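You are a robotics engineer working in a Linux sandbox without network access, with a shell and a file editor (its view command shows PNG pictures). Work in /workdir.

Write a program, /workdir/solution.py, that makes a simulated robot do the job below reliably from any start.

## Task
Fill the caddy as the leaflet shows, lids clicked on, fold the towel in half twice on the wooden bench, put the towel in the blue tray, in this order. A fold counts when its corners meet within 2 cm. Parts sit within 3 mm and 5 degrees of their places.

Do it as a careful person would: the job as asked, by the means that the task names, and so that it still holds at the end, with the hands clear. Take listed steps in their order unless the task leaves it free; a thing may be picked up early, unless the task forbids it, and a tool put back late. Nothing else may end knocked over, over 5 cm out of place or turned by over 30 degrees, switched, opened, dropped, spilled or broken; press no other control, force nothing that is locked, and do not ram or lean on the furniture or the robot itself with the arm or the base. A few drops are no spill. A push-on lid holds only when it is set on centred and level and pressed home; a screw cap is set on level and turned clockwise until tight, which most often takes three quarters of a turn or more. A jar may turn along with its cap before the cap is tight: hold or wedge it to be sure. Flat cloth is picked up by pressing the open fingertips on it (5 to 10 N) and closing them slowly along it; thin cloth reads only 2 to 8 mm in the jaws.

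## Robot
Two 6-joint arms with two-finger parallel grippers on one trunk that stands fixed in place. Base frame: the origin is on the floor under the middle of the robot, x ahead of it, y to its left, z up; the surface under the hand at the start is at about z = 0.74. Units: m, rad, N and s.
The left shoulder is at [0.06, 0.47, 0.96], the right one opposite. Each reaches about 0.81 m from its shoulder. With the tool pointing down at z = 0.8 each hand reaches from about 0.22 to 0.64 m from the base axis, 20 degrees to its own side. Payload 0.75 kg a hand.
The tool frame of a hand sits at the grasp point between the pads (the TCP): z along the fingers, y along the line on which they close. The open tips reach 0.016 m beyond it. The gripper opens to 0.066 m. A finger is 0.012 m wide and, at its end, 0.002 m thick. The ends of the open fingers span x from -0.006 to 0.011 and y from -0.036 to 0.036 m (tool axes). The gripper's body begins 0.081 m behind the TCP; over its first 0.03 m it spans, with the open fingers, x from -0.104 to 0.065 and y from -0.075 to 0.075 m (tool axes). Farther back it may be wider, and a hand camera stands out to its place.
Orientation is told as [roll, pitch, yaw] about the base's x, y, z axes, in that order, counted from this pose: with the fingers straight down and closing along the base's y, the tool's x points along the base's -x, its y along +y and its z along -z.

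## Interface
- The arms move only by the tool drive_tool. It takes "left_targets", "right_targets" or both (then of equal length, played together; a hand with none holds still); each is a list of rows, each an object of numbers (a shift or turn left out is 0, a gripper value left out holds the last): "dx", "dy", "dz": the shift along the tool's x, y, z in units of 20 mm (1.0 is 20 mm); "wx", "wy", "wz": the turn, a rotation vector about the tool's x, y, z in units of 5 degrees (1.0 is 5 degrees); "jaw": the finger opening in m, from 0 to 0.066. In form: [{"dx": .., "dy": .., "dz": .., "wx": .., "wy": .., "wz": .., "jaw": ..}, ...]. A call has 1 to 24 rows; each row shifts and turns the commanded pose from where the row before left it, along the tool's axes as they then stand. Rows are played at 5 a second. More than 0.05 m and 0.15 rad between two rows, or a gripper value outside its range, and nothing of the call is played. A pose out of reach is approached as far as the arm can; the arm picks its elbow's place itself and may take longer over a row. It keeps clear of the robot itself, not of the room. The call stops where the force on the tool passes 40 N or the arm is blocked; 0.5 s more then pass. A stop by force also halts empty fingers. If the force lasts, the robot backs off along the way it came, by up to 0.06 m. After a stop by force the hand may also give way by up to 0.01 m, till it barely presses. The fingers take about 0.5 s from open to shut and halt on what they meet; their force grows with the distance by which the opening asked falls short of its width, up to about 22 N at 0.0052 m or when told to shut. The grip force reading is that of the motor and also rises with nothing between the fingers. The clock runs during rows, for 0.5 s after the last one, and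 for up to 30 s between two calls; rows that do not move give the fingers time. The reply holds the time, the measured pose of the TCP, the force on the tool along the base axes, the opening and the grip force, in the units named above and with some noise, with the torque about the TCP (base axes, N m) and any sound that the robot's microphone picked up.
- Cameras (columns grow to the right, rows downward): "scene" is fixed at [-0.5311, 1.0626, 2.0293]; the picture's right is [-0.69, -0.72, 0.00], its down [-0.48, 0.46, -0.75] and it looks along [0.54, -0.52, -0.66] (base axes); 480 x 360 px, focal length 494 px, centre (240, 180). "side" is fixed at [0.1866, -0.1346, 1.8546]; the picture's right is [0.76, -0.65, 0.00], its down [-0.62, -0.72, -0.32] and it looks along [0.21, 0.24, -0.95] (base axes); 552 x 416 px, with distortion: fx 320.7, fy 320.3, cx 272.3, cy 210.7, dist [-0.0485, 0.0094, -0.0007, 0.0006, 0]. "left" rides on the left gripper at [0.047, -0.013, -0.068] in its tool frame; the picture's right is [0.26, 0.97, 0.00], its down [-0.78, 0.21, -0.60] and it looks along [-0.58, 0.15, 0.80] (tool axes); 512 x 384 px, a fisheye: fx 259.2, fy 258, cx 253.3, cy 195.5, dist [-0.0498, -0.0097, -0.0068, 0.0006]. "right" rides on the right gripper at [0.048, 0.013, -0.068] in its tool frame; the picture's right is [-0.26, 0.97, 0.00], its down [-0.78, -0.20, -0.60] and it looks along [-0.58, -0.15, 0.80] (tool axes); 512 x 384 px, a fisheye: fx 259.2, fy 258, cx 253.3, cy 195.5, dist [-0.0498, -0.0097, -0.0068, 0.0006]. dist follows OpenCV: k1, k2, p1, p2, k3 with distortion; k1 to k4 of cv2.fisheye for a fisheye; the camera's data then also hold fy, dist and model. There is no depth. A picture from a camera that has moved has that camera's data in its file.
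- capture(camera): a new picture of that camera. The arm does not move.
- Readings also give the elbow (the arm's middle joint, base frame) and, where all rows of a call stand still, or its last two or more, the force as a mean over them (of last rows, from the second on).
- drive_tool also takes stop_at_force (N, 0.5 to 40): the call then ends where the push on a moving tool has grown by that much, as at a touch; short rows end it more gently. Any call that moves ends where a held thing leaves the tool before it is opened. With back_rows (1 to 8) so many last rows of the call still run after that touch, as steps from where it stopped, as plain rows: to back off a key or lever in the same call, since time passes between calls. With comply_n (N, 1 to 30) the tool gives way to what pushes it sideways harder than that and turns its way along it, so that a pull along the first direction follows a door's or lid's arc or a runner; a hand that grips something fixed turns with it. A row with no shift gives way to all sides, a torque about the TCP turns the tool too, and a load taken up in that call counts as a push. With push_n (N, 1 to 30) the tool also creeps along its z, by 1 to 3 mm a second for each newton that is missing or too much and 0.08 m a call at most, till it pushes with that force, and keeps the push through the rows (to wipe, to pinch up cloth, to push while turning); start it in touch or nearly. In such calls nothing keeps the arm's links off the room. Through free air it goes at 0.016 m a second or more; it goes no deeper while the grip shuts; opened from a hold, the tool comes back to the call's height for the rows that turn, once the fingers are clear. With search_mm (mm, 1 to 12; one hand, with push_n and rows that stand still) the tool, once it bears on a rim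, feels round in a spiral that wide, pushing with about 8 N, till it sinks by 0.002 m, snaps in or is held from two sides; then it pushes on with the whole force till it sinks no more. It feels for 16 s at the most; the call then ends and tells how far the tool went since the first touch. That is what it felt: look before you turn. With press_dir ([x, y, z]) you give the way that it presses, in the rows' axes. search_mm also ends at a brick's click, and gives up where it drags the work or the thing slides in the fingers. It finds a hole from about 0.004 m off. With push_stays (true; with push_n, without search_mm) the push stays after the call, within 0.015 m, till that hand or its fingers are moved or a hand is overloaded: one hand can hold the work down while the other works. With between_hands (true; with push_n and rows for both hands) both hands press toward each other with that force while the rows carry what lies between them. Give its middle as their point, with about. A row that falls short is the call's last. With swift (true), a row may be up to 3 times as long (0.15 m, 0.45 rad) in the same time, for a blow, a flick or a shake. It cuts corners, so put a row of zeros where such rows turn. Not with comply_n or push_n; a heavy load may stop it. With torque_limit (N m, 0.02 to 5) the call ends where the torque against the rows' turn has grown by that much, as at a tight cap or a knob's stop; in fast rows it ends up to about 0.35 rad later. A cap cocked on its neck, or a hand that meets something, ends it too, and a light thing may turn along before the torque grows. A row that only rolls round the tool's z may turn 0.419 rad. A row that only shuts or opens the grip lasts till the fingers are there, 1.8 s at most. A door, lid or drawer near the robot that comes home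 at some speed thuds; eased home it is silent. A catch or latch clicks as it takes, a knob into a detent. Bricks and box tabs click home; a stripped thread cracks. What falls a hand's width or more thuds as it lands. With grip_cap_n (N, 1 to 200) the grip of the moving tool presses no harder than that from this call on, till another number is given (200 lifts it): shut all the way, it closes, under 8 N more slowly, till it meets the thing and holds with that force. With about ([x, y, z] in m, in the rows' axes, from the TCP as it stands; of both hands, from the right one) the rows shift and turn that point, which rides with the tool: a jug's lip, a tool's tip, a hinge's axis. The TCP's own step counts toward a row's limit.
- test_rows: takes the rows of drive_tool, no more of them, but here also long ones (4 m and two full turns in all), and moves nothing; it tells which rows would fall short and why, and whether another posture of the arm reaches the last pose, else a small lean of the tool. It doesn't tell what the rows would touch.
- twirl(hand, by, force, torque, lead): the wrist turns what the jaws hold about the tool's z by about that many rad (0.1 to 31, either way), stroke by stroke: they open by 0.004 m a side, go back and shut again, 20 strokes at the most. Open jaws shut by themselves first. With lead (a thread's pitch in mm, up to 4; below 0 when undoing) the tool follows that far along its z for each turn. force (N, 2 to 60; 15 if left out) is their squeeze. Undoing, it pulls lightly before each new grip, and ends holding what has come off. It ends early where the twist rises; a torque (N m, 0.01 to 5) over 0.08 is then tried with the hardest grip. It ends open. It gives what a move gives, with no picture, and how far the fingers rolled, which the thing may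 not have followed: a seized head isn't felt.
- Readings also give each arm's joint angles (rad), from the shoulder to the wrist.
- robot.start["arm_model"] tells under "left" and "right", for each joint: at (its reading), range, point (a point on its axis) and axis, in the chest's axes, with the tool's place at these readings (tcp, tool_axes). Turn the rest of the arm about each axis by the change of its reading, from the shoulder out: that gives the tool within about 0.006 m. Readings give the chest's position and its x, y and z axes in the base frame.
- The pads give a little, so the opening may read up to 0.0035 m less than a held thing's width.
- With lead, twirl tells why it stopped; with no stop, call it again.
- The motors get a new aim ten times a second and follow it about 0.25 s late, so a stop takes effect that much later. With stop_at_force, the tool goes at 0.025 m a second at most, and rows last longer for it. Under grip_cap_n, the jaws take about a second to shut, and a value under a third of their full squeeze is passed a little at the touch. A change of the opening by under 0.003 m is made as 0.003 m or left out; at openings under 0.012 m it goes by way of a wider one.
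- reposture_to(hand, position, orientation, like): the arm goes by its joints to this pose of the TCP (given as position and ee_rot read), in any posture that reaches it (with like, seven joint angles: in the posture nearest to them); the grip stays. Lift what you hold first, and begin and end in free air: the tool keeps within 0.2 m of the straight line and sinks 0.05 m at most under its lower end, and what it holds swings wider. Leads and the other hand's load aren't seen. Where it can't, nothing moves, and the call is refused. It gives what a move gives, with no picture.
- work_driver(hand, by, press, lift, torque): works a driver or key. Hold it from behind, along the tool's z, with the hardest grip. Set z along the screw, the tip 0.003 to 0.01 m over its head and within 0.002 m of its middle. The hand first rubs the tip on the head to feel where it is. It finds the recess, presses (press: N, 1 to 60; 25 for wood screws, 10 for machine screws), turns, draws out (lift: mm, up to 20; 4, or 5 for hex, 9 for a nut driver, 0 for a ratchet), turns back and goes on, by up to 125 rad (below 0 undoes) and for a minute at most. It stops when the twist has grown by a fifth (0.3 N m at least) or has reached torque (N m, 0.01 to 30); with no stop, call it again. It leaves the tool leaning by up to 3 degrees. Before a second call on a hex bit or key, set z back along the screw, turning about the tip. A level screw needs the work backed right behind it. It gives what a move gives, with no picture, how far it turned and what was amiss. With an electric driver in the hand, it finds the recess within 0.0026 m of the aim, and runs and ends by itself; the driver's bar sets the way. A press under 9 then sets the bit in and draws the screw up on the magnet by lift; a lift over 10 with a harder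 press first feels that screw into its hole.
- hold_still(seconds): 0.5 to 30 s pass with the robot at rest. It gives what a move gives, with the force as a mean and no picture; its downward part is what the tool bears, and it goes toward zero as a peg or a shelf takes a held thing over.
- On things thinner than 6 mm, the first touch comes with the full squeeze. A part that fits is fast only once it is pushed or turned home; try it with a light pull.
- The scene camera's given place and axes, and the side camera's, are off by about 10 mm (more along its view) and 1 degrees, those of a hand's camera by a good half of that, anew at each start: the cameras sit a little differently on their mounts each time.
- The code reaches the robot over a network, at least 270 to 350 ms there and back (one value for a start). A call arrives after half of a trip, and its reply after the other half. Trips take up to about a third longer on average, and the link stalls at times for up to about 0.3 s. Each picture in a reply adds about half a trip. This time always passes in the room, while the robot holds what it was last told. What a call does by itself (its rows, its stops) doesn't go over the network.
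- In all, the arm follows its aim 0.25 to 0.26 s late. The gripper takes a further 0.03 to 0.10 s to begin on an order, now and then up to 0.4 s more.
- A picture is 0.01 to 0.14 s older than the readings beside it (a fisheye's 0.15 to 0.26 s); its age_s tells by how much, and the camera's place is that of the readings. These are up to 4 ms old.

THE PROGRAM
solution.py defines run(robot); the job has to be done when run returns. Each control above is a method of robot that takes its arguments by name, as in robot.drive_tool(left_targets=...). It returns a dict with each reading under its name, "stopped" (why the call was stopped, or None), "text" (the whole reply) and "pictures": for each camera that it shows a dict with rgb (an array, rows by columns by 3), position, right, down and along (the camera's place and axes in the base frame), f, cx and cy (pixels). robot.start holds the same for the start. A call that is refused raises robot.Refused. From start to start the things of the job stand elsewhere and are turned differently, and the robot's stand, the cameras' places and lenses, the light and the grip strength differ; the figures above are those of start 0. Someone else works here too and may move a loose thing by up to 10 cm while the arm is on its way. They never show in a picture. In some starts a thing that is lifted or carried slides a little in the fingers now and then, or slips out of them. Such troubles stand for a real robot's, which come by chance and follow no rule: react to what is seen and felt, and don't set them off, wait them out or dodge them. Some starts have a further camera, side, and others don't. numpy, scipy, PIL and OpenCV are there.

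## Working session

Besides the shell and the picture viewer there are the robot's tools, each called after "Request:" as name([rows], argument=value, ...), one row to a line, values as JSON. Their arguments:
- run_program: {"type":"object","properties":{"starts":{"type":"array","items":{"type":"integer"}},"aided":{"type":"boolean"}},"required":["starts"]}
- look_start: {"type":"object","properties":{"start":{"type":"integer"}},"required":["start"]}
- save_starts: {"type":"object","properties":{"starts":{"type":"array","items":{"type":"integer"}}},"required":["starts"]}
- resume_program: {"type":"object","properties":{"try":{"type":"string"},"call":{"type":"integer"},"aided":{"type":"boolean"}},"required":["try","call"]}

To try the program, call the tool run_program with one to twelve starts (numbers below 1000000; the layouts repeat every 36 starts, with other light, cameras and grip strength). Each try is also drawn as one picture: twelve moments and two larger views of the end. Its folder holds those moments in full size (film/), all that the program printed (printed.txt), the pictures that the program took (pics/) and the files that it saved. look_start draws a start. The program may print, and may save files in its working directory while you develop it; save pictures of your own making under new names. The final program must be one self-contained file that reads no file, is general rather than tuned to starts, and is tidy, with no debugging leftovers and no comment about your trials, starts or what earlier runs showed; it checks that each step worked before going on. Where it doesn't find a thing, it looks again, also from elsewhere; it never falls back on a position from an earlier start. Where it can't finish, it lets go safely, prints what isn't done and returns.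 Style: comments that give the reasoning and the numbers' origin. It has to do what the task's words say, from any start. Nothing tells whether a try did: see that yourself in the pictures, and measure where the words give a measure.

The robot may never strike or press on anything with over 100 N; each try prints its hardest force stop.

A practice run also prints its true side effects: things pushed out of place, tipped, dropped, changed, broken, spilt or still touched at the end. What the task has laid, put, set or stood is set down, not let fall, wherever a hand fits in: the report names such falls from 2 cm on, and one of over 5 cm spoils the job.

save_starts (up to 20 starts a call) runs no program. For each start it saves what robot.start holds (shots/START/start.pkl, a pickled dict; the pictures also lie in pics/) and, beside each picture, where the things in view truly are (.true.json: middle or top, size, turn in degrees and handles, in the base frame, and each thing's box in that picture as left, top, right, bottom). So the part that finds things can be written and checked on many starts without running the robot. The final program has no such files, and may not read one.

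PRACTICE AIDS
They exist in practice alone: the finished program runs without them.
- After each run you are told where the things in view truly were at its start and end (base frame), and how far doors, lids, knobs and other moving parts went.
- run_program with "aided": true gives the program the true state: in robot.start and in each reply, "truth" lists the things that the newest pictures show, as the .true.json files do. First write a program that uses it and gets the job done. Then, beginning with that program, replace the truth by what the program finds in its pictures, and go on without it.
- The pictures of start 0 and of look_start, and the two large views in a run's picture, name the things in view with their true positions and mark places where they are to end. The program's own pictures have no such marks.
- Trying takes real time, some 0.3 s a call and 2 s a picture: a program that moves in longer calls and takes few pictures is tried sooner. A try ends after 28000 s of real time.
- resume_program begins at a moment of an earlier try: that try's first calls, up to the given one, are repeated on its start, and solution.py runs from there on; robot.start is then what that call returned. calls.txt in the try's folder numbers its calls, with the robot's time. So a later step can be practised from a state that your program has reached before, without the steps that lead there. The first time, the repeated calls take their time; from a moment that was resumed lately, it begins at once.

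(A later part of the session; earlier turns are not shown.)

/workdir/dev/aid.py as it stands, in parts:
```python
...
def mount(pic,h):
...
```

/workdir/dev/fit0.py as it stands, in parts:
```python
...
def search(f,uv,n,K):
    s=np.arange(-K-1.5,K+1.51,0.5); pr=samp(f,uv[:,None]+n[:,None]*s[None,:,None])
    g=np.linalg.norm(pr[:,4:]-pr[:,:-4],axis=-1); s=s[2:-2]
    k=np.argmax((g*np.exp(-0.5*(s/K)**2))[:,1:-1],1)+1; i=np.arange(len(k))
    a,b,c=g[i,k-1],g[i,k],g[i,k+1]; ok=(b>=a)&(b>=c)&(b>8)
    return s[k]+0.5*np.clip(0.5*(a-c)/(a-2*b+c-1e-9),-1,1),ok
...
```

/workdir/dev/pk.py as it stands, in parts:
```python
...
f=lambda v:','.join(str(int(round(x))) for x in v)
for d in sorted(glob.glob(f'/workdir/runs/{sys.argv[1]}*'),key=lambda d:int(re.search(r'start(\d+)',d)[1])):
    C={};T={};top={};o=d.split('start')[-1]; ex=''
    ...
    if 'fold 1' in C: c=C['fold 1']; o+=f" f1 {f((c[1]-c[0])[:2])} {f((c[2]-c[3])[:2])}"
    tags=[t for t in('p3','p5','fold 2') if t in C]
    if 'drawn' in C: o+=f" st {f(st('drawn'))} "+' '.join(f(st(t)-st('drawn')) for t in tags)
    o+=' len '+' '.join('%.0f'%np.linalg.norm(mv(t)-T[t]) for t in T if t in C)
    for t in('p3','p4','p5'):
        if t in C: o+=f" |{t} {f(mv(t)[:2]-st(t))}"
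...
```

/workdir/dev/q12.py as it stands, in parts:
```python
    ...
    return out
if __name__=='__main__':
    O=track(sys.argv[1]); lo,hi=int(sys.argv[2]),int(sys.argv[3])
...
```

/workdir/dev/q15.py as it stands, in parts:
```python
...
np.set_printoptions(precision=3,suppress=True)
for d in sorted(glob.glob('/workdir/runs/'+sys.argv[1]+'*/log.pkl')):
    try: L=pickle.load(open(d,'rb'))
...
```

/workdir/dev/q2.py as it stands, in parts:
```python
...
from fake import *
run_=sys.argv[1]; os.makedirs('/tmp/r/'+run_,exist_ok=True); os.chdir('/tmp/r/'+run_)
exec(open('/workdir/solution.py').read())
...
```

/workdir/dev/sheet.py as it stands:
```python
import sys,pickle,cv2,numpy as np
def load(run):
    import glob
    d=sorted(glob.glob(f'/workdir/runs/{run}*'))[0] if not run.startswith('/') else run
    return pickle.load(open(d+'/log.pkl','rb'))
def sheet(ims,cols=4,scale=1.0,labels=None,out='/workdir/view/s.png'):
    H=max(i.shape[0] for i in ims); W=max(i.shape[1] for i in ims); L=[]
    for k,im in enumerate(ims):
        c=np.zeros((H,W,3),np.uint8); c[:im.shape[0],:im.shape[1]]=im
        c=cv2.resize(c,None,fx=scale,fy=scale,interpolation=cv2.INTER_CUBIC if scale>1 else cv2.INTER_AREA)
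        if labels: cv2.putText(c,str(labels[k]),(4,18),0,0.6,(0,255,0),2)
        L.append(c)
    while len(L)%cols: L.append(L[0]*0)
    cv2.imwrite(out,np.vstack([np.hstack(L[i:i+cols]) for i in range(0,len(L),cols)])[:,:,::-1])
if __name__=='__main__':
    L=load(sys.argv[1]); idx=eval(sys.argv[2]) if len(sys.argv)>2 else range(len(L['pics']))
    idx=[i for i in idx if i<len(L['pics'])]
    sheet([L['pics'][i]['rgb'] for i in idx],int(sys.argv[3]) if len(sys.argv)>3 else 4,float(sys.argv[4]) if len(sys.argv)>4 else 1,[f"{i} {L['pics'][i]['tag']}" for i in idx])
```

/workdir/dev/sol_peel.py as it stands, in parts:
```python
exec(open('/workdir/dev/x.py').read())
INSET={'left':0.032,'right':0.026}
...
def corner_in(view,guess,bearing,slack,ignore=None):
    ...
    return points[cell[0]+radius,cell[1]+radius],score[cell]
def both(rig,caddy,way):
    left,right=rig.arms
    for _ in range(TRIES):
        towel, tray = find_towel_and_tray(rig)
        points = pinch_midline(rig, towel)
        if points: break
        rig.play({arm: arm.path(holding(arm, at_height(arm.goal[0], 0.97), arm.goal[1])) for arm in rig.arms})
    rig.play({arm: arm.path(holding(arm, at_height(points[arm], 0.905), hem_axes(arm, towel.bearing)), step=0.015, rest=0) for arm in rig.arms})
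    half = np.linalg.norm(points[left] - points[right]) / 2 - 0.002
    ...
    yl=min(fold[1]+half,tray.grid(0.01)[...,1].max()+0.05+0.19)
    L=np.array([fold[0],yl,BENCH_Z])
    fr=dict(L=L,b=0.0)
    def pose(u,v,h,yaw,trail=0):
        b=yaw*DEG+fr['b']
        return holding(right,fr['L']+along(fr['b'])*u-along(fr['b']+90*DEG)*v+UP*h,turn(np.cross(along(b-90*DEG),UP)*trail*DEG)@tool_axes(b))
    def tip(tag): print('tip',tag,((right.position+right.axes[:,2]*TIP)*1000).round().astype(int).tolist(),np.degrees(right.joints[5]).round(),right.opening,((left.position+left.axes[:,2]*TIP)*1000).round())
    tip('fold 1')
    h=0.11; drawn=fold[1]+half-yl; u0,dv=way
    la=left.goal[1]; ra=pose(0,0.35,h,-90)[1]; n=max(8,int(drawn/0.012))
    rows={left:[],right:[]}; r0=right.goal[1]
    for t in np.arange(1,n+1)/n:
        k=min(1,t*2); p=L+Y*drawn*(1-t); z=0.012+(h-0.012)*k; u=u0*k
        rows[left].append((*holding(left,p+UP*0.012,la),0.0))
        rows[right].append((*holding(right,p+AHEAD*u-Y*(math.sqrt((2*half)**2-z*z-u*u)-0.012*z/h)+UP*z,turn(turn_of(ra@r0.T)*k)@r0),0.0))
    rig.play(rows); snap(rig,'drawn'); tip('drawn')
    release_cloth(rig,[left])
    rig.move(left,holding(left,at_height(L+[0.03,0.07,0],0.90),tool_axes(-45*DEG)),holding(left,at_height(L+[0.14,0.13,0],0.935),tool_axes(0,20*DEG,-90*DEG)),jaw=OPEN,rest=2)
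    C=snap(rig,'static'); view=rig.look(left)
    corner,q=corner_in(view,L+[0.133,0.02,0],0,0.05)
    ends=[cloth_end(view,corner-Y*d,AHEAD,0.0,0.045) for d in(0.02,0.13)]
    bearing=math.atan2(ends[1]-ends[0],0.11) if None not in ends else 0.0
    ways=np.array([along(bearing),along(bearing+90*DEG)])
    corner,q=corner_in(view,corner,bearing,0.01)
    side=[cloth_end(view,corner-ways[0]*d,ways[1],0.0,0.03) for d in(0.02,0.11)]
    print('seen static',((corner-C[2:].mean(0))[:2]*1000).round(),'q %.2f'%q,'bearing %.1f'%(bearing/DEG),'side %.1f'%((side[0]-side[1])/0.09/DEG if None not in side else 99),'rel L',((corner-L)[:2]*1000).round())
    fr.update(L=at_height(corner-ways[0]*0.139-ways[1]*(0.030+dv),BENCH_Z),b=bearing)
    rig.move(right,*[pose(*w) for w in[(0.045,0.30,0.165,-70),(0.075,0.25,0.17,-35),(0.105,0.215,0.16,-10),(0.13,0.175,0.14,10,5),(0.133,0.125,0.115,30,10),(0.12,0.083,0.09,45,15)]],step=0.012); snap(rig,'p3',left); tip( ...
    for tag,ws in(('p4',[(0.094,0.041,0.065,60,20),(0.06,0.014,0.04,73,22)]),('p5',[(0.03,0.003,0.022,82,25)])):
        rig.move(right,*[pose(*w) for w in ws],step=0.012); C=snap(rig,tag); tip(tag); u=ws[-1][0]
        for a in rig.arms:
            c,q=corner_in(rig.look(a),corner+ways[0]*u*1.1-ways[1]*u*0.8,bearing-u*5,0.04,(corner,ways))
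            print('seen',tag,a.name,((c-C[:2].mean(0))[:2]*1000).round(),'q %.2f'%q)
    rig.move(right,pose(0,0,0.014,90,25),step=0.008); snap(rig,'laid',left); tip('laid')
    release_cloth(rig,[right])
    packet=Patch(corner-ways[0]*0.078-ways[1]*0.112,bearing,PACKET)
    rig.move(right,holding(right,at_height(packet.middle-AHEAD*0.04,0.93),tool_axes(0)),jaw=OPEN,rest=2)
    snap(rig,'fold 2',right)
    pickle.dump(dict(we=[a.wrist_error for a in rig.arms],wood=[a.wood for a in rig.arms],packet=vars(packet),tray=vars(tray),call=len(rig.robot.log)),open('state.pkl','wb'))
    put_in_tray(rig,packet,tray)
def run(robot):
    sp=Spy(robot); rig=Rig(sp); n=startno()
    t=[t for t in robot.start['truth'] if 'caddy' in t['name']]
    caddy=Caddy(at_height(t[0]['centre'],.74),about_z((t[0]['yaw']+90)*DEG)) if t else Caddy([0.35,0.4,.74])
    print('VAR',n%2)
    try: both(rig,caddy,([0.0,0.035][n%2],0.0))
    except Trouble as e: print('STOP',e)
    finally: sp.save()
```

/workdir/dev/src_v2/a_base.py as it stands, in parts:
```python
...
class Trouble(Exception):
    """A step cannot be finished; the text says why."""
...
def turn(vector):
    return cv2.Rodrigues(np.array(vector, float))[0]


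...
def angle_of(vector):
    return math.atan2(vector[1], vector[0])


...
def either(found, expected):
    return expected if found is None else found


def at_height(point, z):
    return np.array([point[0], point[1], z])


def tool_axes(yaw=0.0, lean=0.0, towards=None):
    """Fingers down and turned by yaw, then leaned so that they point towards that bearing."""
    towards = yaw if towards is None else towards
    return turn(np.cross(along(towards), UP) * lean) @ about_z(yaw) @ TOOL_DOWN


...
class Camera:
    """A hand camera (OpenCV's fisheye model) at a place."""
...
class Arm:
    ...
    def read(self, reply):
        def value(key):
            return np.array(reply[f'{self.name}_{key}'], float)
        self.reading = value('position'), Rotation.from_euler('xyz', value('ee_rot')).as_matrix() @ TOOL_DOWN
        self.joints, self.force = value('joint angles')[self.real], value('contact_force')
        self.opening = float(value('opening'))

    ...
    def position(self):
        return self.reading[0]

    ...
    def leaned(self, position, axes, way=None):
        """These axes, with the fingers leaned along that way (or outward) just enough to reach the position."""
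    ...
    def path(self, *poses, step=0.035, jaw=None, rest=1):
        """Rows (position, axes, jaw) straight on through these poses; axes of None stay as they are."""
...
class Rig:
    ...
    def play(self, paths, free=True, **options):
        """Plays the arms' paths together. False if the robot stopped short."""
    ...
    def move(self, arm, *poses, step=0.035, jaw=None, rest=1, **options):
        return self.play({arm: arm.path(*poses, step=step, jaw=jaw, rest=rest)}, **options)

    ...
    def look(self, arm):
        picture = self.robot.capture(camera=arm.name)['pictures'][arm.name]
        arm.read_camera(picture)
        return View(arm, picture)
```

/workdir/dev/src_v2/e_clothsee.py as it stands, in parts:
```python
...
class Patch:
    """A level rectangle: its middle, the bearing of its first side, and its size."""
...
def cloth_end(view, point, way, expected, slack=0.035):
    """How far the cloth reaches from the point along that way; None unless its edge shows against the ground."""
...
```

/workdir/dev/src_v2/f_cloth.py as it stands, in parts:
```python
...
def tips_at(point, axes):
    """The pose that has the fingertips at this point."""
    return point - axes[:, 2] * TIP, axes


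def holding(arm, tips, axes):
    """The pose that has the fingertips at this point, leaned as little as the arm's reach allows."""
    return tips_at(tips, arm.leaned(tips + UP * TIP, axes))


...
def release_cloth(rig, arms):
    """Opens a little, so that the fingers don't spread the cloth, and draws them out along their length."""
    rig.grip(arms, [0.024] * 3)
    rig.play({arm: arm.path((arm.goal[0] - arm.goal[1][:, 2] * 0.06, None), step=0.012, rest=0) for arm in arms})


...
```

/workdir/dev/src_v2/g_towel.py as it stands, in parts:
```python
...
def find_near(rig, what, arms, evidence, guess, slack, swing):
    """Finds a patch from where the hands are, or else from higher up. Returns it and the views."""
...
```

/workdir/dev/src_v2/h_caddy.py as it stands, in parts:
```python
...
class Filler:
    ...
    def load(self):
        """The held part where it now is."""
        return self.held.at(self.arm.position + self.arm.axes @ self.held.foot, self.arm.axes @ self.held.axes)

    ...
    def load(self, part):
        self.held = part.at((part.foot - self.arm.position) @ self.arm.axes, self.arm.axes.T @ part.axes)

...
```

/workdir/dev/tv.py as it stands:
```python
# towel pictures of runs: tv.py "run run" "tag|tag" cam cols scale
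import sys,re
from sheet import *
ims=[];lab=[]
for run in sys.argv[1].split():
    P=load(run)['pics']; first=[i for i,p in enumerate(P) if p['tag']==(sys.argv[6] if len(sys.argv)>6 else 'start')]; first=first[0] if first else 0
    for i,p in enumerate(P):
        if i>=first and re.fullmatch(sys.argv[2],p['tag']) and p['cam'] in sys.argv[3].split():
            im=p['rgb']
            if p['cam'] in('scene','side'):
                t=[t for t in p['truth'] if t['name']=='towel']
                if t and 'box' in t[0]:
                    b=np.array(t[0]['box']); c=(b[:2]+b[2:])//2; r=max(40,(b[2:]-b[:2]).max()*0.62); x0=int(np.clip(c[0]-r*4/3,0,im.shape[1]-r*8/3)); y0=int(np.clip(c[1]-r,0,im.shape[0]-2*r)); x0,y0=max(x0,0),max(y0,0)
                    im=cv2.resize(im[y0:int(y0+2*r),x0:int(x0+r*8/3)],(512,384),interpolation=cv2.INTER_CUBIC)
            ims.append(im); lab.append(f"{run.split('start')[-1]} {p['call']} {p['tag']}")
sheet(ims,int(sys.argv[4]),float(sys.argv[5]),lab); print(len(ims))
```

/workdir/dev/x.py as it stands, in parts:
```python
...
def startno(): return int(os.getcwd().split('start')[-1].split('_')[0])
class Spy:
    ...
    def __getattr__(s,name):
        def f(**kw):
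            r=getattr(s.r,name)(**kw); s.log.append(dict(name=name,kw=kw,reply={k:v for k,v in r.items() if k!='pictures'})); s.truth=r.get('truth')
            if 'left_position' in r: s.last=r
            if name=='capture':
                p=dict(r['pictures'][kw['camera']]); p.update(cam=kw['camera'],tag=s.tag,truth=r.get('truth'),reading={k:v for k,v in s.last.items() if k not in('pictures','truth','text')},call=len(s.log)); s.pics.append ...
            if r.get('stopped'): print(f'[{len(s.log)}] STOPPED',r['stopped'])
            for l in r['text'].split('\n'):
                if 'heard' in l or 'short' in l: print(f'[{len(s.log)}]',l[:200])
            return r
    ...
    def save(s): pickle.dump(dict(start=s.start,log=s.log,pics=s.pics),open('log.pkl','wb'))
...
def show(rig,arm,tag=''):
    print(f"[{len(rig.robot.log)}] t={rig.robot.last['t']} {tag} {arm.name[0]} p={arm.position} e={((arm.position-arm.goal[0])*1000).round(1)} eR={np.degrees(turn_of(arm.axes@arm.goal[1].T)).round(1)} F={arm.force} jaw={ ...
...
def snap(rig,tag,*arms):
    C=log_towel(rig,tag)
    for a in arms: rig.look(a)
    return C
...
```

View /workdir/view/s.png

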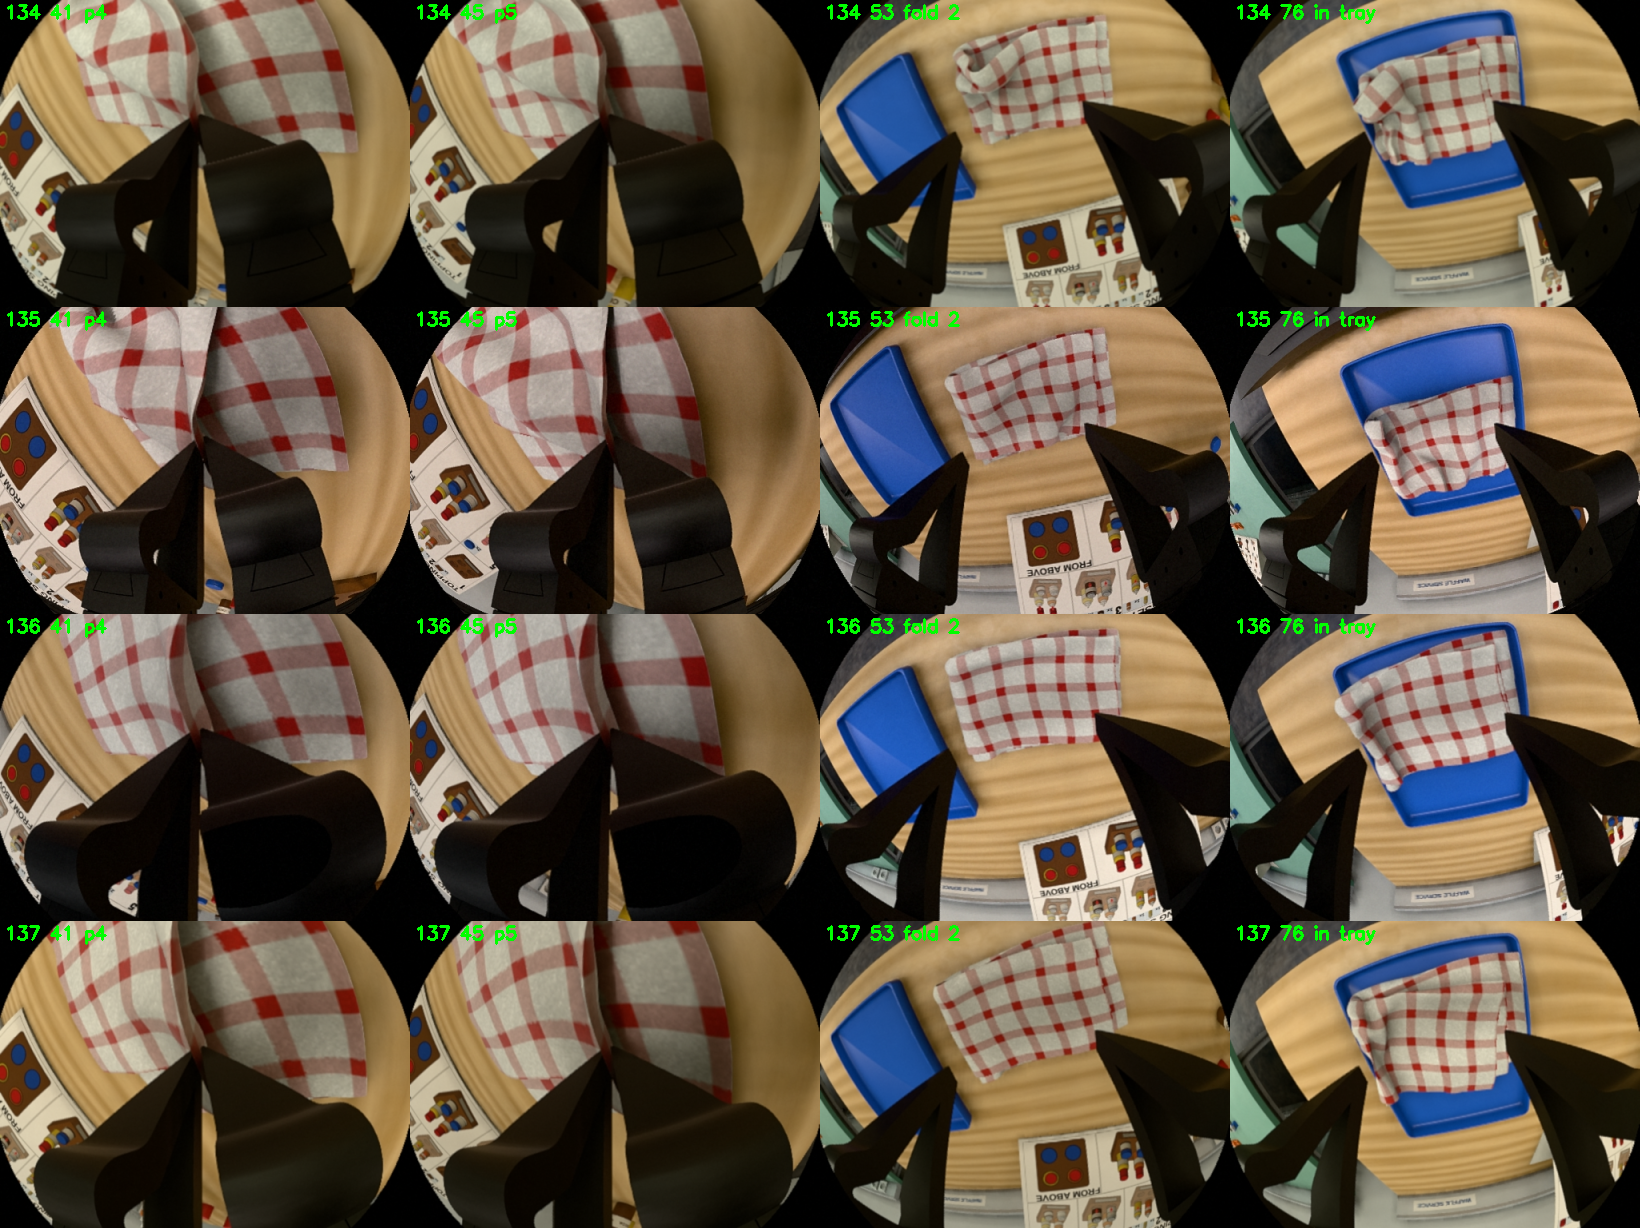

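```bash
cd /workdir; cat runs/054_start136/calls.txt | sed -n 48,58p | cut -c1-100; cat > dev/replay.py <<'E'
# rebuilds the arms' state at the end of fold 2 of a logged run, by replaying its rows
import sys,os,pickle
exec(open('/workdir/dev/x.py').read())
class Done(Exception): pass
class Fake:
    Refused=Exception
    def __init__(s,L,n): s.L=L; s.start=L['start']; s.i=0; s.n=n; s.pics={p['call']:p for p in L['pics']}
    def __getattr__(s,name):
        def f(**kw):
            if s.i>=s.n: raise Done()
            c=s.L['log'][s.i]; s.i+=1; assert c['name']==name,(s.i,c['name'],name)
            r=dict(c['reply'])
            if name=='capture': r['pictures']={kw['camera']:s.pics[s.i]}
            return r
        return f
def freeze(rig):
    out=[]
    for a in rig.arms:
        d={k:v for k,v in vars(a).items() if k not in('robot','mount')}; d['mount']=({k:v for k,v in a.mount.lens.items() if k in('f','fy','cx','cy','dist')},a.mount.position,a.mount.axes); out.append(d)
    return out
if __name__=='__main__':
    src=open(sys.argv[1]).read().split('\n',1)[1]
    for run in sys.argv[2:]:
        d='/workdir/runs/'+run; L=pickle.load(open(d+'/log.pkl','rb')); S=pickle.load(open(d+'/state.pkl','rb'))
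        os.makedirs('/tmp/r/'+run,exist_ok=True); os.chdir('/tmp/r/'+run); out=sys.stdout
        exec(src); keep={}
        def put_in_tray(rig,p,t): keep['arms']=freeze(rig); raise Trouble('x')
        Spy.save=lambda s:None
        globals()['run'](Fake(L,10**6)); sys.stdout=out
        S['arms']=keep['arms']; pickle.dump(S,open(d+'/state.pkl','wb')); print(d,S['call'])
E
sed -i 's/for run in sys.argv\[2:\]:/for name in sys.argv[2:]:/; s#/workdir/runs/.+run#/workdir/runs/'"'"'+name#' dev/replay.py; python - <<'E'
s=open('/workdir/dev/replay.py').read()
s=s.replace("'/workdir/runs/'+run","'/workdir/runs/'+name").replace("'/tmp/r/'+run","'/tmp/r/'+name")
open('/workdir/dev/replay.py','w').write(s)
E
python dev/replay.py dev/sol_peel.py 054_start134 054_start135 054_start136 054_start137
```

```text
48 92.0 s capture
49 94.0 s drive_tool
50 95.8 s drive_tool
51 100.2 s drive_tool
52 100.5 s capture
53 101.0 s capture
54 101.7 s capture
55 104.5 s drive_tool
56 104.8 s capture
57 107.7 s drive_tool
58 108.1 s capture
/workdir/runs/054_start134 53
/workdir/runs/054_start135 53
/workdir/runs/054_start136 53
/workdir/runs/054_start137 53
```

```bash
cd /workdir; cat > dev/res.py <<'E'
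# resumed experiments: thaw the rig, pop a configuration
import json
def thaw(robot):
    n=startno(); d=sorted(glob.glob(f'/workdir/runs/*_start{n}/state.pkl'))[0]; S=pickle.load(open(d,'rb'))
    sp=Spy(robot); rig=Rig.__new__(Rig); rig.robot=sp; rig.text=''; rig.arms=[]
    for v in S['arms']:
        a=Arm.__new__(Arm); vars(a).update(v); a.robot=sp; a.mount=Camera(*v['mount']); rig.arms.append(a)
    rig.left,rig.right=rig.arms
    sp.last={'t':0}
    Q=json.load(open('/workdir/dev/queue.json')); cfg=Q.pop(0); json.dump(Q,open('/workdir/dev/queue.json','w')); print('VAR',json.dumps(cfg).replace('"','').replace(': ','='))
    P=lambda v:Patch(v['middle'],v['bearing'],v['size'])
    return sp,rig,P(S['packet']),P(S['tray']),cfg
E
cat > dev/sol_tr.py <<'E'
exec(open('/workdir/dev/x.py').read()); exec(open('/workdir/dev/res.py').read())
def scoop(rig,arm,point,outward,width,tilt,gap,depth,push=6.0):
    ahead=np.cross(outward,UP); ahead*=np.sign(ahead[0])
    rig.move(arm,holding(arm,at_height(point,BENCH_Z+0.08),tool_axes(angle_of(ahead))),jaw=OPEN,rest=2)
    rig.robot.tag='hover'; end=cloth_end(rig.look(arm),at_height(point,BENCH_Z+0.014),outward,0.0); print('edge',end)
    if end is None: return None
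    point=at_height(point+outward*end,BENCH_Z)
    axes=turn(np.cross(UP,outward)*tilt)@tool_axes(angle_of(ahead))
    axes=arm.leaned(at_height(point-outward*depth,BENCH_Z+TIP),axes,ahead)
    inward=axes[:,1]*np.sign(-axes[:,1]@outward)
    def pose(out,h,jaw): return tips_at(point+outward*out+UP*h+inward*jaw/2,axes)
    for h,step in((0.04,0.02),(0.02,0.01),(0.016,0.01)): rig.move(arm,pose(gap,h,width),step=step,jaw=width)
    rig.play({arm:arm.path(pose(gap,0,width),step=0.005,rest=0)+[(*pose(gap,0,width),width,push/2)]*2},free=False)
    h=arm.position[2]-arm.goal[0][2]; show(rig,arm,'touch')
    rig.play({arm:[(*pose(gap,h,width),width,push)]},free=False); rig.robot.tag='touch'; rig.look(arm)
    jaws=[*np.arange(width-0.0035,0,-0.0035),0,0,0]
    def row(jaw,f): return (*pose(gap-(gap+depth)*(1-jaw/width),h,jaw),jaw,f)
    for _ in range(3):
        if rig.play({arm:[row(j,push) for j in jaws]},free=False): break
        jaws=[j for j in jaws if j<arm.opening]+[0]
    show(rig,arm,'shut'); snap(rig,'shut',arm)
    rig.play({arm:[row(0,push/2)]+arm.path((row(0,0)[0]+UP*0.02,None),step=0.007)})
    return point-outward*depth,axes
def transfer(rig,packet,tray,c):
    right=rig.right; snap(rig,'fold 2')
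    rig.robot.tag='packet'
    packet,views=find_near(rig,'folded towel',[right],cloth_evidence,packet,0.07,12*DEG); ahead,across=packet.ways
    length=either(cloth_end(views[right],packet.middle,across,PACKET[1]/2),PACKET[1]/2)
    held,axes=scoop(rig,right,packet.middle-across*PACKET[1]/2+ahead*c.get('fwd',0)/1000,-across,c['w']/1000,c['tilt']*DEG,c['gap']/1000,c['d']/1000)
    trailing=(packet.middle-held)@across+length
    print('four jaw',right.opening,'trail',trailing); snap(rig,'held',right)
    line=tray.middle+tray.ways[0]*np.clip((held-tray.middle)@tray.ways[0],-0.03,0.03)
    def tips(point,z,tilt,bearing=tray.bearing): return holding(right,at_height(point,z),tool_axes(bearing,tilt*DEG,bearing+90*DEG))
    end=0.103-0.010-trailing; t=c['tilt']; H=0.74+c.get('h',100)/1000
    rig.move(right,tips(held-across*0.015,0.79,t,packet.bearing),tips(held-across*0.06,H,t,packet.bearing),step=0.012); snap(rig,'up',right)
    rig.move(right,tips(line+tray.ways[1]*0.02,H,t),tips(line+tray.ways[1]*end,TRAY_FLOOR+0.04,t),step=0.012)
    snap(rig,'across',right)
    rig.move(right,tips(line+tray.ways[1]*max(end+0.01,-0.082),TRAY_FLOOR+0.022,10),step=0.008)
    release_cloth(rig,[right])
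    rig.move(right,(at_height(tray.middle-AHEAD*0.09,0.93),TOOL_DOWN),jaw=OPEN,rest=2)
    snap(rig,'in tray',right)
def run(robot):
    sp,rig,packet,tray,c=thaw(robot)
    try: transfer(rig,packet,tray,c)
    except Trouble as e: print('STOP',e)
    finally: sp.save()
E
cat > dev/tr.py <<'E'
import sys,re,glob,numpy as np
# transfer summary: change of c0,c1,c2 relative to c3 since fold 2
f=lambda v:','.join(str(int(round(x))) for x in v)
lo,hi=int(sys.argv[1]),int(sys.argv[2]) if len(sys.argv)>2 else 999
for d in sorted(glob.glob('/workdir/runs/*')):
    name=d.split('/')[-1]
    if not lo<=int(name[:3])<=hi: continue
    C={};top={};o=name.replace('start',''); ex=''
    for l in open(d+'/out.txt'):
        m=re.match(r'\[(\d+)\] (.*) corners (\[\[.*\]\]) top (\S+)',l)
        if m: C[m[2]]=np.array(eval(m[3])); top[m[2]]=float(m[4])*1000-740
        if re.search('VAR',l): o+=' '+l.strip()[4:]
        if re.search('STOP|out of reach',l): ex+=' !'+l.strip()[:60]
        if 'four jaw' in l: o+=' j%.1f'%(1000*float(l.split()[2]))
    rel=lambda t:(C[t]-C[t][3])[:3,:2]
    for t in('shut','held','up','across','in tray'):
        if t in C: r=rel(t)-rel('fold 2'); o+=f" |{t} "+(f(r[:2,1]) if t!='in tray' else ' '.join(f(v) for v in r)+f" top {top[t]:.0f} z {f(C[t][:,2]-745)}")
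    print(o+ex[:150])
E
cp dev/sol_tr.py solution.py; echo '[{"w":50,"tilt":30,"gap":10,"d":30},{"w":50,"tilt":30,"gap":10,"d":30}]' > dev/queue.json
```

```text
(no output)
```

Request:
resume_program(try="054_start137", call=53, aided=true)

```text
start 137: the program ran to its end; ended at 152 s after 28 calls; force stops 0; side effects: none; picture: runs/055_start137/film.png
truly, at the start (base frame, m): topping caddy middle [0.384, 0.378, 0.755], turned -91.0 degrees; syrup bottle middle [0.748, 0.291, 0.799], turned -55.0 degrees; oil bottle middle [0.543, 0.476, 0.799], turned 102.0 degrees; sugar shaker middle [0.536, 0.375, 0.772], turned 158.0 degrees; cocoa shaker middle [0.495, 0.287, 0.772], turned -67.0 degrees; bottle lid middle [0.601, 0.413, 0.757], turned 83.0 degrees; bottle lid middle [0.63, 0.324, 0.757], turned -117.0 degrees; shaker lid middle [0.429, 0.537, 0.747], turned 168.0 degrees; shaker lid middle [0.702, 0.366, 0.747], turned -146.0 degrees; towel middle [0.531, -0.008, 0.741], its own corners [[0.368, -0.243, 0.741], [0.685, -0.243, 0.741], [0.688, 0.218, 0.741], [0.371, 0.219, 0.743]], 100% lying open; wooden bench top [0.61, 0.0, 0.74], turned -90.0 degrees; blue tray top [0.465, -0.365, 0.745], turned -90.0 degrees; blue tray middle [0.465, -0.365, 0.755], turned -90.0 degrees
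truly, at the end (base frame, m): topping caddy middle [0.384, 0.378, 0.755], turned -91.0 degrees; syrup bottle middle [0.748, 0.291, 0.799], turned -55.0 degrees; oil bottle middle [0.543, 0.476, 0.799], turned 102.0 degrees; sugar shaker middle [0.536, 0.375, 0.772], turned 158.0 degrees; cocoa shaker middle [0.495, 0.287, 0.772], turned -67.0 degrees; bottle lid middle [0.601, 0.413, 0.757], turned 83.0 degrees; bottle lid middle [0.63, 0.324, 0.757], turned -117.0 degrees; shaker lid middle [0.429, 0.537, 0.747], turned 168.0 degrees; shaker lid middle [0.702, 0.366, 0.747], turned -146.0 degrees; towel middle [0.441, -0.387, 0.752], its own corners [[0.538, -0.311, 0.747], [0.535, -0.31, 0.746], [0.514, -0.272, 0.747], [0.515, -0.278, 0.746]], 25% lying open; wooden bench top [0.61, 0.0, 0.74], turned -90.0 degrees; blue tray top [0.464, -0.366, 0.745], turned -90.0 degrees; blue tray middle [0.464, -0.366, 0.755], turned -90.0 degrees; topping set leaflet middle [0.809, 0.002, 0.873], turned -97.0 degrees
```

```bash
cd /workdir; ls runs | tail -2; python dev/tr.py 55; cut -c1-200 runs/055*/out.txt | head -30
```

```text
054_start137
055_start137
055_137 {w=50, tilt=30, gap=10, d=30} j5.4 |shut 0,1 |held -1,0 |up -6,-1 |across -16,-7 |in tray 0,-16 -5,-7 1,-1 top 49 z 2,1,2,1
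VAR {w=50, tilt=30, gap=10, d=30}
[1] fold 2 corners [[513, 6, 741], [515, -2, 741], [488, 30, 742], [490, 23, 741]] top 0.772 open 0.29 d01 8 d23 7 d03 28 d12 41 
edge 0.011500000000000038
[8] t=115.3 touch r p=[ 0.4486 -0.204   0.7695] e=[2.2 1.1 3.1] eR=[ 0.4 -0.1 -0.3] F=[-2.6  0.3  8.5] jaw=0.0493
[11] t=126.2 shut r p=[ 0.4436 -0.1899  0.7533] e=[-0.5 -3.  -3.7] eR=[-0.2  0.8 -0.5] F=[-3.8 -3.9  6.9] jaw=0.0075
[12] shut corners [[512, 10, 741], [514, 3, 741], [487, 34, 742], [489, 27, 741]] top 0.766 open 0.28 d01 7 d23 7 d03 28 d12 41 
four jaw 0.0054 trail 0.20600000000000004
[15] held corners [[512, 10, 741], [514, 3, 741], [487, 35, 742], [489, 28, 741]] top 0.78 open 0.27 d01 7 d23 7 d03 29 d12 41 
[18] up corners [[531, -96, 742], [530, -99, 741], [504, -66, 742], [505, -73, 741]] top 0.857 open 0.23 d01 3 d23 7 d03 34 d12 42 
[21] across corners [[538, -311, 747], [535, -310, 746], [514, -272, 747], [515, -278, 746]] top 0.808 open 0.27 d01 3 d23 6 d03 40 d12 43 
[27] in tray corners [[538, -311, 747], [535, -310, 746], [514, -272, 747], [515, -278, 746]] top 0.789 open 0.25 d01 3 d23 6 d03 40 d12 43 
```

```bash
cd /workdir; echo '[{"w":50,"tilt":40,"gap":10,"d":28},{"w":40,"tilt":30,"gap":10,"d":22},{"w":60,"tilt":30,"gap":10,"d":40},{"w":50,"tilt":30,"gap":10,"d":30,"h":70}]' > dev/queue.json
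```

```text
(no output)
```

Request:
resume_program(try="054_start137", call=53, aided=true)

```text
start 137: the program ran to its end; ended at 148 s after 28 calls; force stops 0; side effects: none; picture: runs/056_start137/film.png
truly, at the start (base frame, m): topping caddy middle [0.384, 0.378, 0.755], turned -91.0 degrees; syrup bottle middle [0.748, 0.291, 0.799], turned -55.0 degrees; oil bottle middle [0.543, 0.476, 0.799], turned 102.0 degrees; sugar shaker middle [0.536, 0.375, 0.772], turned 158.0 degrees; cocoa shaker middle [0.495, 0.287, 0.772], turned -67.0 degrees; bottle lid middle [0.601, 0.413, 0.757], turned 83.0 degrees; bottle lid middle [0.63, 0.324, 0.757], turned -117.0 degrees; shaker lid middle [0.429, 0.537, 0.747], turned 168.0 degrees; shaker lid middle [0.702, 0.366, 0.747], turned -146.0 degrees; towel middle [0.531, -0.008, 0.741], its own corners [[0.368, -0.243, 0.741], [0.685, -0.243, 0.741], [0.688, 0.218, 0.741], [0.371, 0.219, 0.743]], 100% lying open; wooden bench top [0.61, 0.0, 0.74], turned -90.0 degrees; blue tray top [0.465, -0.365, 0.745], turned -90.0 degrees; blue tray middle [0.465, -0.365, 0.755], turned -90.0 degrees
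truly, at the end (base frame, m): topping caddy middle [0.384, 0.378, 0.755], turned -91.0 degrees; syrup bottle middle [0.748, 0.291, 0.799], turned -55.0 degrees; oil bottle middle [0.543, 0.476, 0.799], turned 102.0 degrees; sugar shaker middle [0.536, 0.375, 0.772], turned 158.0 degrees; cocoa shaker middle [0.495, 0.287, 0.772], turned -67.0 degrees; bottle lid middle [0.601, 0.413, 0.757], turned 83.0 degrees; bottle lid middle [0.63, 0.324, 0.757], turned -117.0 degrees; shaker lid middle [0.429, 0.537, 0.747], turned 168.0 degrees; shaker lid middle [0.702, 0.366, 0.747], turned -146.0 degrees; towel middle [0.447, -0.384, 0.753], its own corners [[0.545, -0.308, 0.747], [0.543, -0.309, 0.746], [0.523, -0.27, 0.747], [0.524, -0.276, 0.746]], 25% lying open; wooden bench top [0.61, 0.0, 0.74], turned -90.0 degrees; blue tray top [0.464, -0.367, 0.745], turned -90.0 degrees; blue tray middle [0.464, -0.367, 0.755], turned -90.0 degrees; topping set leaflet middle [0.809, 0.002, 0.873], turned -97.0 degrees
```

Request:
resume_program(try="054_start137", call=53, aided=true)

```text
start 137: the program ran to its end; ended at 146 s after 28 calls; force stops 0; side effects: none; picture: runs/057_start137/film.png
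truly, at the start (base frame, m): topping caddy middle [0.384, 0.378, 0.755], turned -91.0 degrees; syrup bottle middle [0.748, 0.291, 0.799], turned -55.0 degrees; oil bottle middle [0.543, 0.476, 0.799], turned 102.0 degrees; sugar shaker middle [0.536, 0.375, 0.772], turned 158.0 degrees; cocoa shaker middle [0.495, 0.287, 0.772], turned -67.0 degrees; bottle lid middle [0.601, 0.413, 0.757], turned 83.0 degrees; bottle lid middle [0.63, 0.324, 0.757], turned -117.0 degrees; shaker lid middle [0.429, 0.537, 0.747], turned 168.0 degrees; shaker lid middle [0.702, 0.366, 0.747], turned -146.0 degrees; towel middle [0.531, -0.008, 0.741], its own corners [[0.368, -0.243, 0.741], [0.685, -0.243, 0.741], [0.688, 0.218, 0.741], [0.371, 0.219, 0.743]], 100% lying open; wooden bench top [0.61, 0.0, 0.74], turned -90.0 degrees; blue tray top [0.465, -0.365, 0.745], turned -90.0 degrees; blue tray middle [0.465, -0.365, 0.755], turned -90.0 degrees
truly, at the end (base frame, m): topping caddy middle [0.384, 0.378, 0.755], turned -91.0 degrees; syrup bottle middle [0.748, 0.291, 0.799], turned -55.0 degrees; oil bottle middle [0.543, 0.476, 0.799], turned 102.0 degrees; sugar shaker middle [0.536, 0.375, 0.772], turned 158.0 degrees; cocoa shaker middle [0.495, 0.287, 0.772], turned -67.0 degrees; bottle lid middle [0.601, 0.413, 0.757], turned 83.0 degrees; bottle lid middle [0.63, 0.324, 0.757], turned -117.0 degrees; shaker lid middle [0.429, 0.537, 0.747], turned 168.0 degrees; shaker lid middle [0.702, 0.366, 0.747], turned -146.0 degrees; towel middle [0.443, -0.391, 0.754], its own corners [[0.541, -0.317, 0.747], [0.539, -0.318, 0.746], [0.518, -0.28, 0.747], [0.519, -0.287, 0.746]], 25% lying open; wooden bench top [0.61, 0.0, 0.74], turned -90.0 degrees; blue tray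 top [0.464, -0.366, 0.745], turned -90.0 degrees; blue tray middle [0.464, -0.366, 0.755], turned -90.0 degrees; topping set leaflet middle [0.809, 0.002, 0.873], turned -97.0 degrees
```

Request:
resume_program(try="054_start137", call=53, aided=true)

```text
start 137: the program ran to its end; ended at 147 s after 28 calls; force stops 0; side effects: none; picture: runs/058_start137/film.png
truly, at the start (base frame, m): topping caddy middle [0.384, 0.378, 0.755], turned -91.0 degrees; syrup bottle middle [0.748, 0.291, 0.799], turned -55.0 degrees; oil bottle middle [0.543, 0.476, 0.799], turned 102.0 degrees; sugar shaker middle [0.536, 0.375, 0.772], turned 158.0 degrees; cocoa shaker middle [0.495, 0.287, 0.772], turned -67.0 degrees; bottle lid middle [0.601, 0.413, 0.757], turned 83.0 degrees; bottle lid middle [0.63, 0.324, 0.757], turned -117.0 degrees; shaker lid middle [0.429, 0.537, 0.747], turned 168.0 degrees; shaker lid middle [0.702, 0.366, 0.747], turned -146.0 degrees; towel middle [0.531, -0.008, 0.741], its own corners [[0.368, -0.243, 0.741], [0.685, -0.243, 0.741], [0.688, 0.218, 0.741], [0.371, 0.219, 0.743]], 100% lying open; wooden bench top [0.61, 0.0, 0.74], turned -90.0 degrees; blue tray top [0.465, -0.365, 0.745], turned -90.0 degrees; blue tray middle [0.465, -0.365, 0.755], turned -90.0 degrees
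truly, at the end (base frame, m): topping caddy middle [0.384, 0.378, 0.755], turned -91.0 degrees; syrup bottle middle [0.748, 0.291, 0.799], turned -55.0 degrees; oil bottle middle [0.543, 0.476, 0.799], turned 102.0 degrees; sugar shaker middle [0.536, 0.375, 0.772], turned 158.0 degrees; cocoa shaker middle [0.495, 0.287, 0.772], turned -67.0 degrees; bottle lid middle [0.601, 0.413, 0.757], turned 83.0 degrees; bottle lid middle [0.63, 0.324, 0.757], turned -117.0 degrees; shaker lid middle [0.429, 0.537, 0.747], turned 168.0 degrees; shaker lid middle [0.702, 0.366, 0.747], turned -146.0 degrees; towel middle [0.431, -0.386, 0.754], its own corners [[0.519, -0.305, 0.747], [0.52, -0.31, 0.746], [0.498, -0.263, 0.747], [0.499, -0.267, 0.746]], 25% lying open; wooden bench top [0.61, 0.0, 0.74], turned -90.0 degrees; blue tray top [0.465, -0.366, 0.745], turned -90.0 degrees; blue tray middle [0.465, -0.366, 0.755], turned -90.0 degrees; topping set leaflet middle [0.809, 0.002, 0.873], turned -97.0 degrees
```

```bash
cd /workdir; python dev/tr.py 55; cd dev; python tv.py "055_start137 056_start137 057_start137 058_start137" "touch|shut|held|up|in tray" "right" 5 0.7
```

```text
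055_137 {w=50, tilt=30, gap=10, d=30} j5.4 |shut 0,1 |held -1,0 |up -6,-1 |across -16,-7 |in tray 0,-16 -5,-7 1,-1 top 49 z 2,1,2,1
056_137 {w=50, tilt=40, gap=10, d=28} j3.7 |shut -1,0 |held 0,0 |up -3,-2 |across -15,-8 |in tray -2,-15 -6,-8 1,-1 top 57 z 2,1,2,1
057_137 {w=40, tilt=30, gap=10, d=22} j4.3 |shut -3,0 |held -3,0 |up -5,-2 |across -13,-6 |in tray -1,-13 -5,-6 1,0 top 59 z 2,1,2,1
058_137 {w=60, tilt=30, gap=10, d=40} j10.9 |shut 0,0 |held 0,0 |up -6,-5 |across -21,-18 |in tray -3,-21 -4,-18 1,-3 top 54 z 2,1,2,1
20
```

View /workdir/view/s.png

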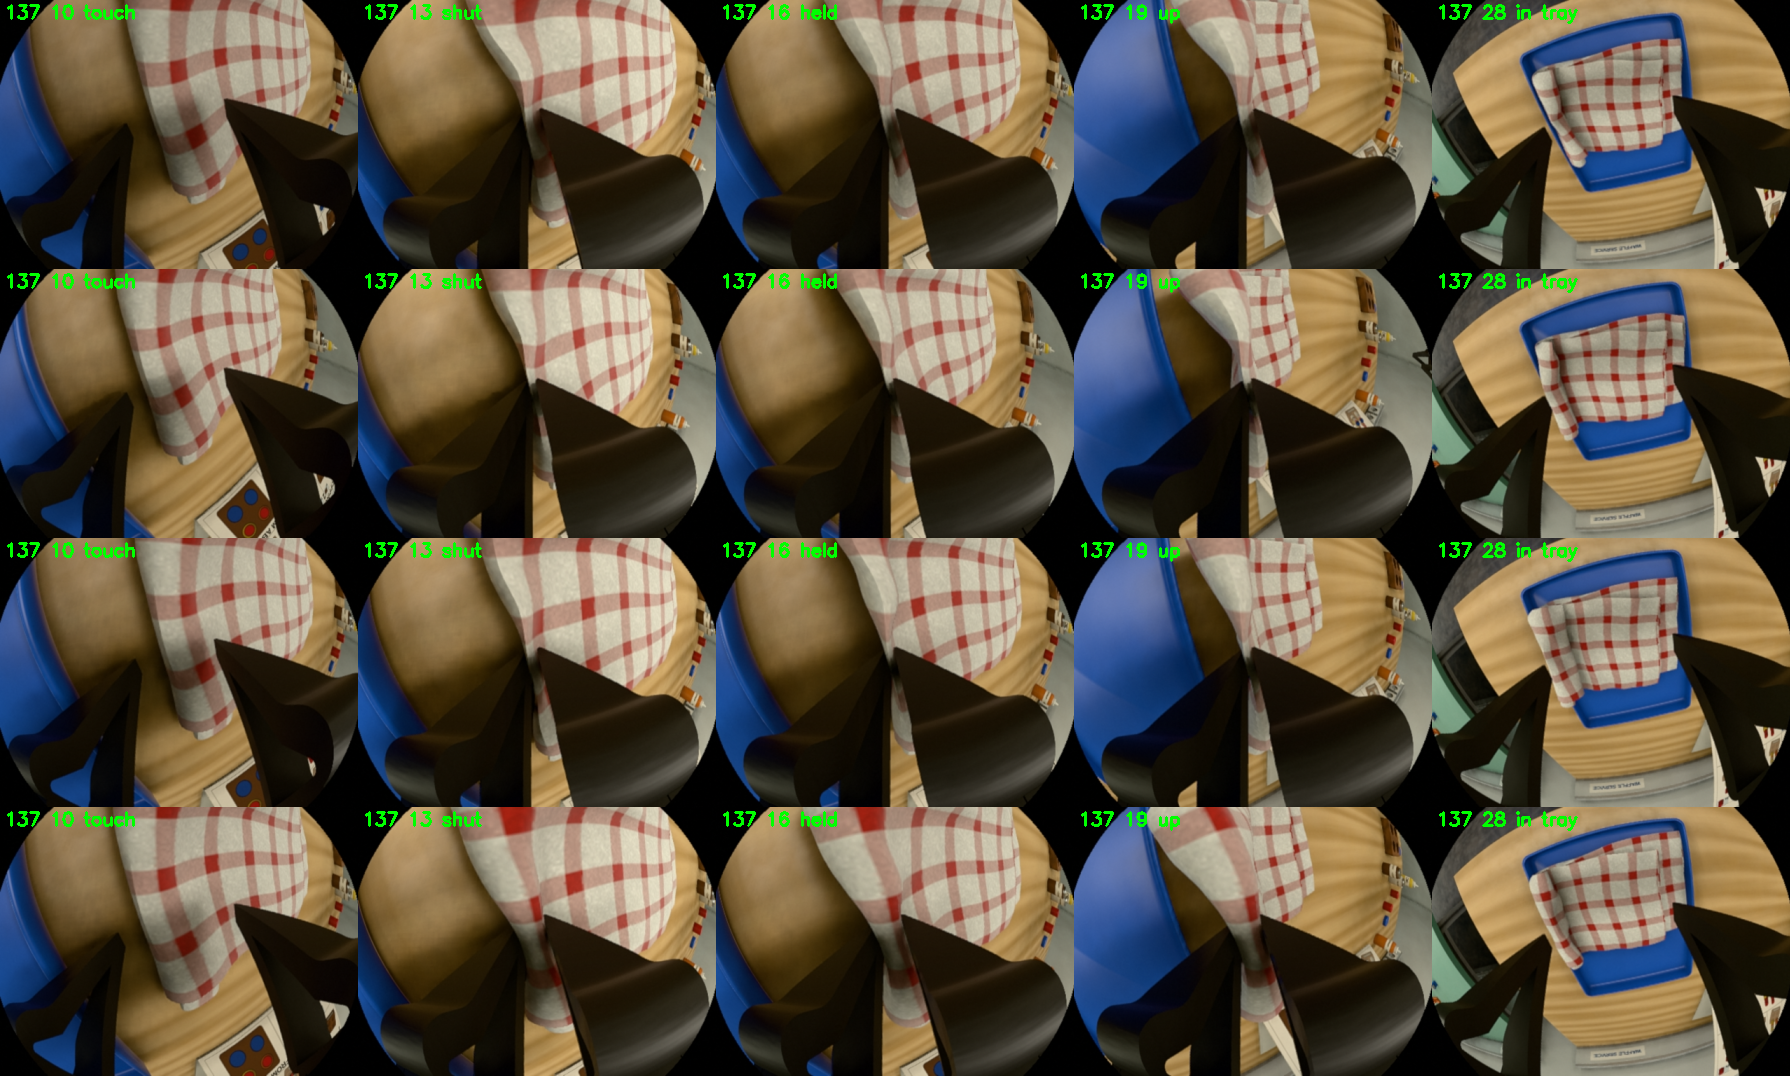

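```bash
cd /workdir; python - <<'E'
s=open('dev/sol_peel.py').read()
t=open('dev/sol_tr.py').read()
tr=t[t.index('def scoop'):t.index('def run(')]
tr=tr.replace("; rig.robot.tag='touch'; rig.look(arm)","").replace("; snap(rig,'shut',arm)","").replace("; snap(rig,'fold 2')","").replace("; snap(rig,'up',right)","").replace("    snap(rig,'across',right)\n","").replace("snap(rig,'held',right)","rig.robot.tag='held'; rig.look(right)")
s=s.replace("def both(rig,caddy,way):",tr+"def both(rig,caddy,way):")
s=s.replace("u0,dv=way","u0,dv=0,0").replace("snap(rig,'drawn'); tip('drawn')","tip('drawn')").replace("L+[0.14,0.13,0],0.935","L+[0.075,0.14,0],0.935").replace("C=snap(rig,'static')","C=snap(rig,'drawn')")
i=s.index("    rig.move(right,*[pose(*w) for w in[(0.045"); j=s.index("    release_cloth(rig,[right])\n    packet=Patch")
s=s[:i]+'''    rig.move(right,*[pose(*w) for w in[(0.045,0.30,0.16,-70),(0.075,0.25,0.165,-35),(0.10,0.215,0.155,-10),(0.12,0.175,0.135,10,5),(0.125,0.128,0.115,30,10),(0.115,0.087,0.09,45,15),(0.094,0.047,0.068,60,20)]],step=0.012,rest=0)
    du=dv=0.0; AIM=np.array([0.0,0.006])
    for tag,(u,v,h,yaw,trail),expect,gain in(('p4',(0.06,0.018,0.045,73,22),(0.046,-0.058),(0,0.35)),('p5',(0.028,0.004,0.032,82,25),(0.025,-0.026),(0.9,0.7))):
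        rig.move(right,pose(u+du,v+dv,h,yaw,trail),step=0.012); C=snap(rig,tag); tip(tag)
        c,q=corner_in(rig.look(left),corner+np.array(expect)@ways[:,:],bearing-u*5,0.06,(corner,ways))
        e=ways@(c-corner); miss=e-expect-AIM
        if q>0.6: du-=np.clip(gain[0]*miss[0],-0.015,0.015); dv+=np.clip(gain[1]*miss[1]+0.6*gain[0]*miss[0],-0.025,0.006)
        print('seen',tag,((c-C[:2].mean(0))[:2]*1000).round(),'q %.2f'%q,'e',(e*1000).round(),'d %.0f,%.0f'%(du*1000,dv*1000))
    rig.move(right,pose(du,dv,0.028,90,25),step=0.008); snap(rig,'p6',left)
    rig.move(right,pose(du,dv,0.015,90,25),step=0.008); tip('fold 2')
'''+s[j:]
s=s.replace("    pickle.dump(dict(we=[a.wrist_error for a in rig.arms],wood=[a.wood for a in rig.arms],","    exec(open('/workdir/dev/replay.py').read().split('def freeze')[1].split('if __name__')[0].join(['def freeze','']),globals())\n    pickle.dump(dict(arms=freeze(rig),")
s=s.replace("    put_in_tray(rig,packet,tray)\n","    transfer(rig,packet,tray,way)\n")
i=s.index("    print('VAR',n%2)"); j=s.index("    except Trouble as e")
s=s[:i]+'''    c=[dict(w=36,tilt=40,gap=10,d=12),dict(w=36,tilt=30,gap=10,d=17)][n%2]
    print('VAR',*c.values())
    try: both(rig,caddy,c)
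'''+s[j:]
open('dev/sol_peel.py','w').write(s)
p=open('dev/pk.py').read()
p=p.replace("('p3','p5','fold 2')","('p5','p6','fold 2')").replace("for t in('p3','p4','p5'):","for t in('p4','p5'):")
open('dev/pk.py','w').write(p)
E
cp dev/sol_peel.py solution.py; python -m py_compile solution.py
```

```text
(no output)
```

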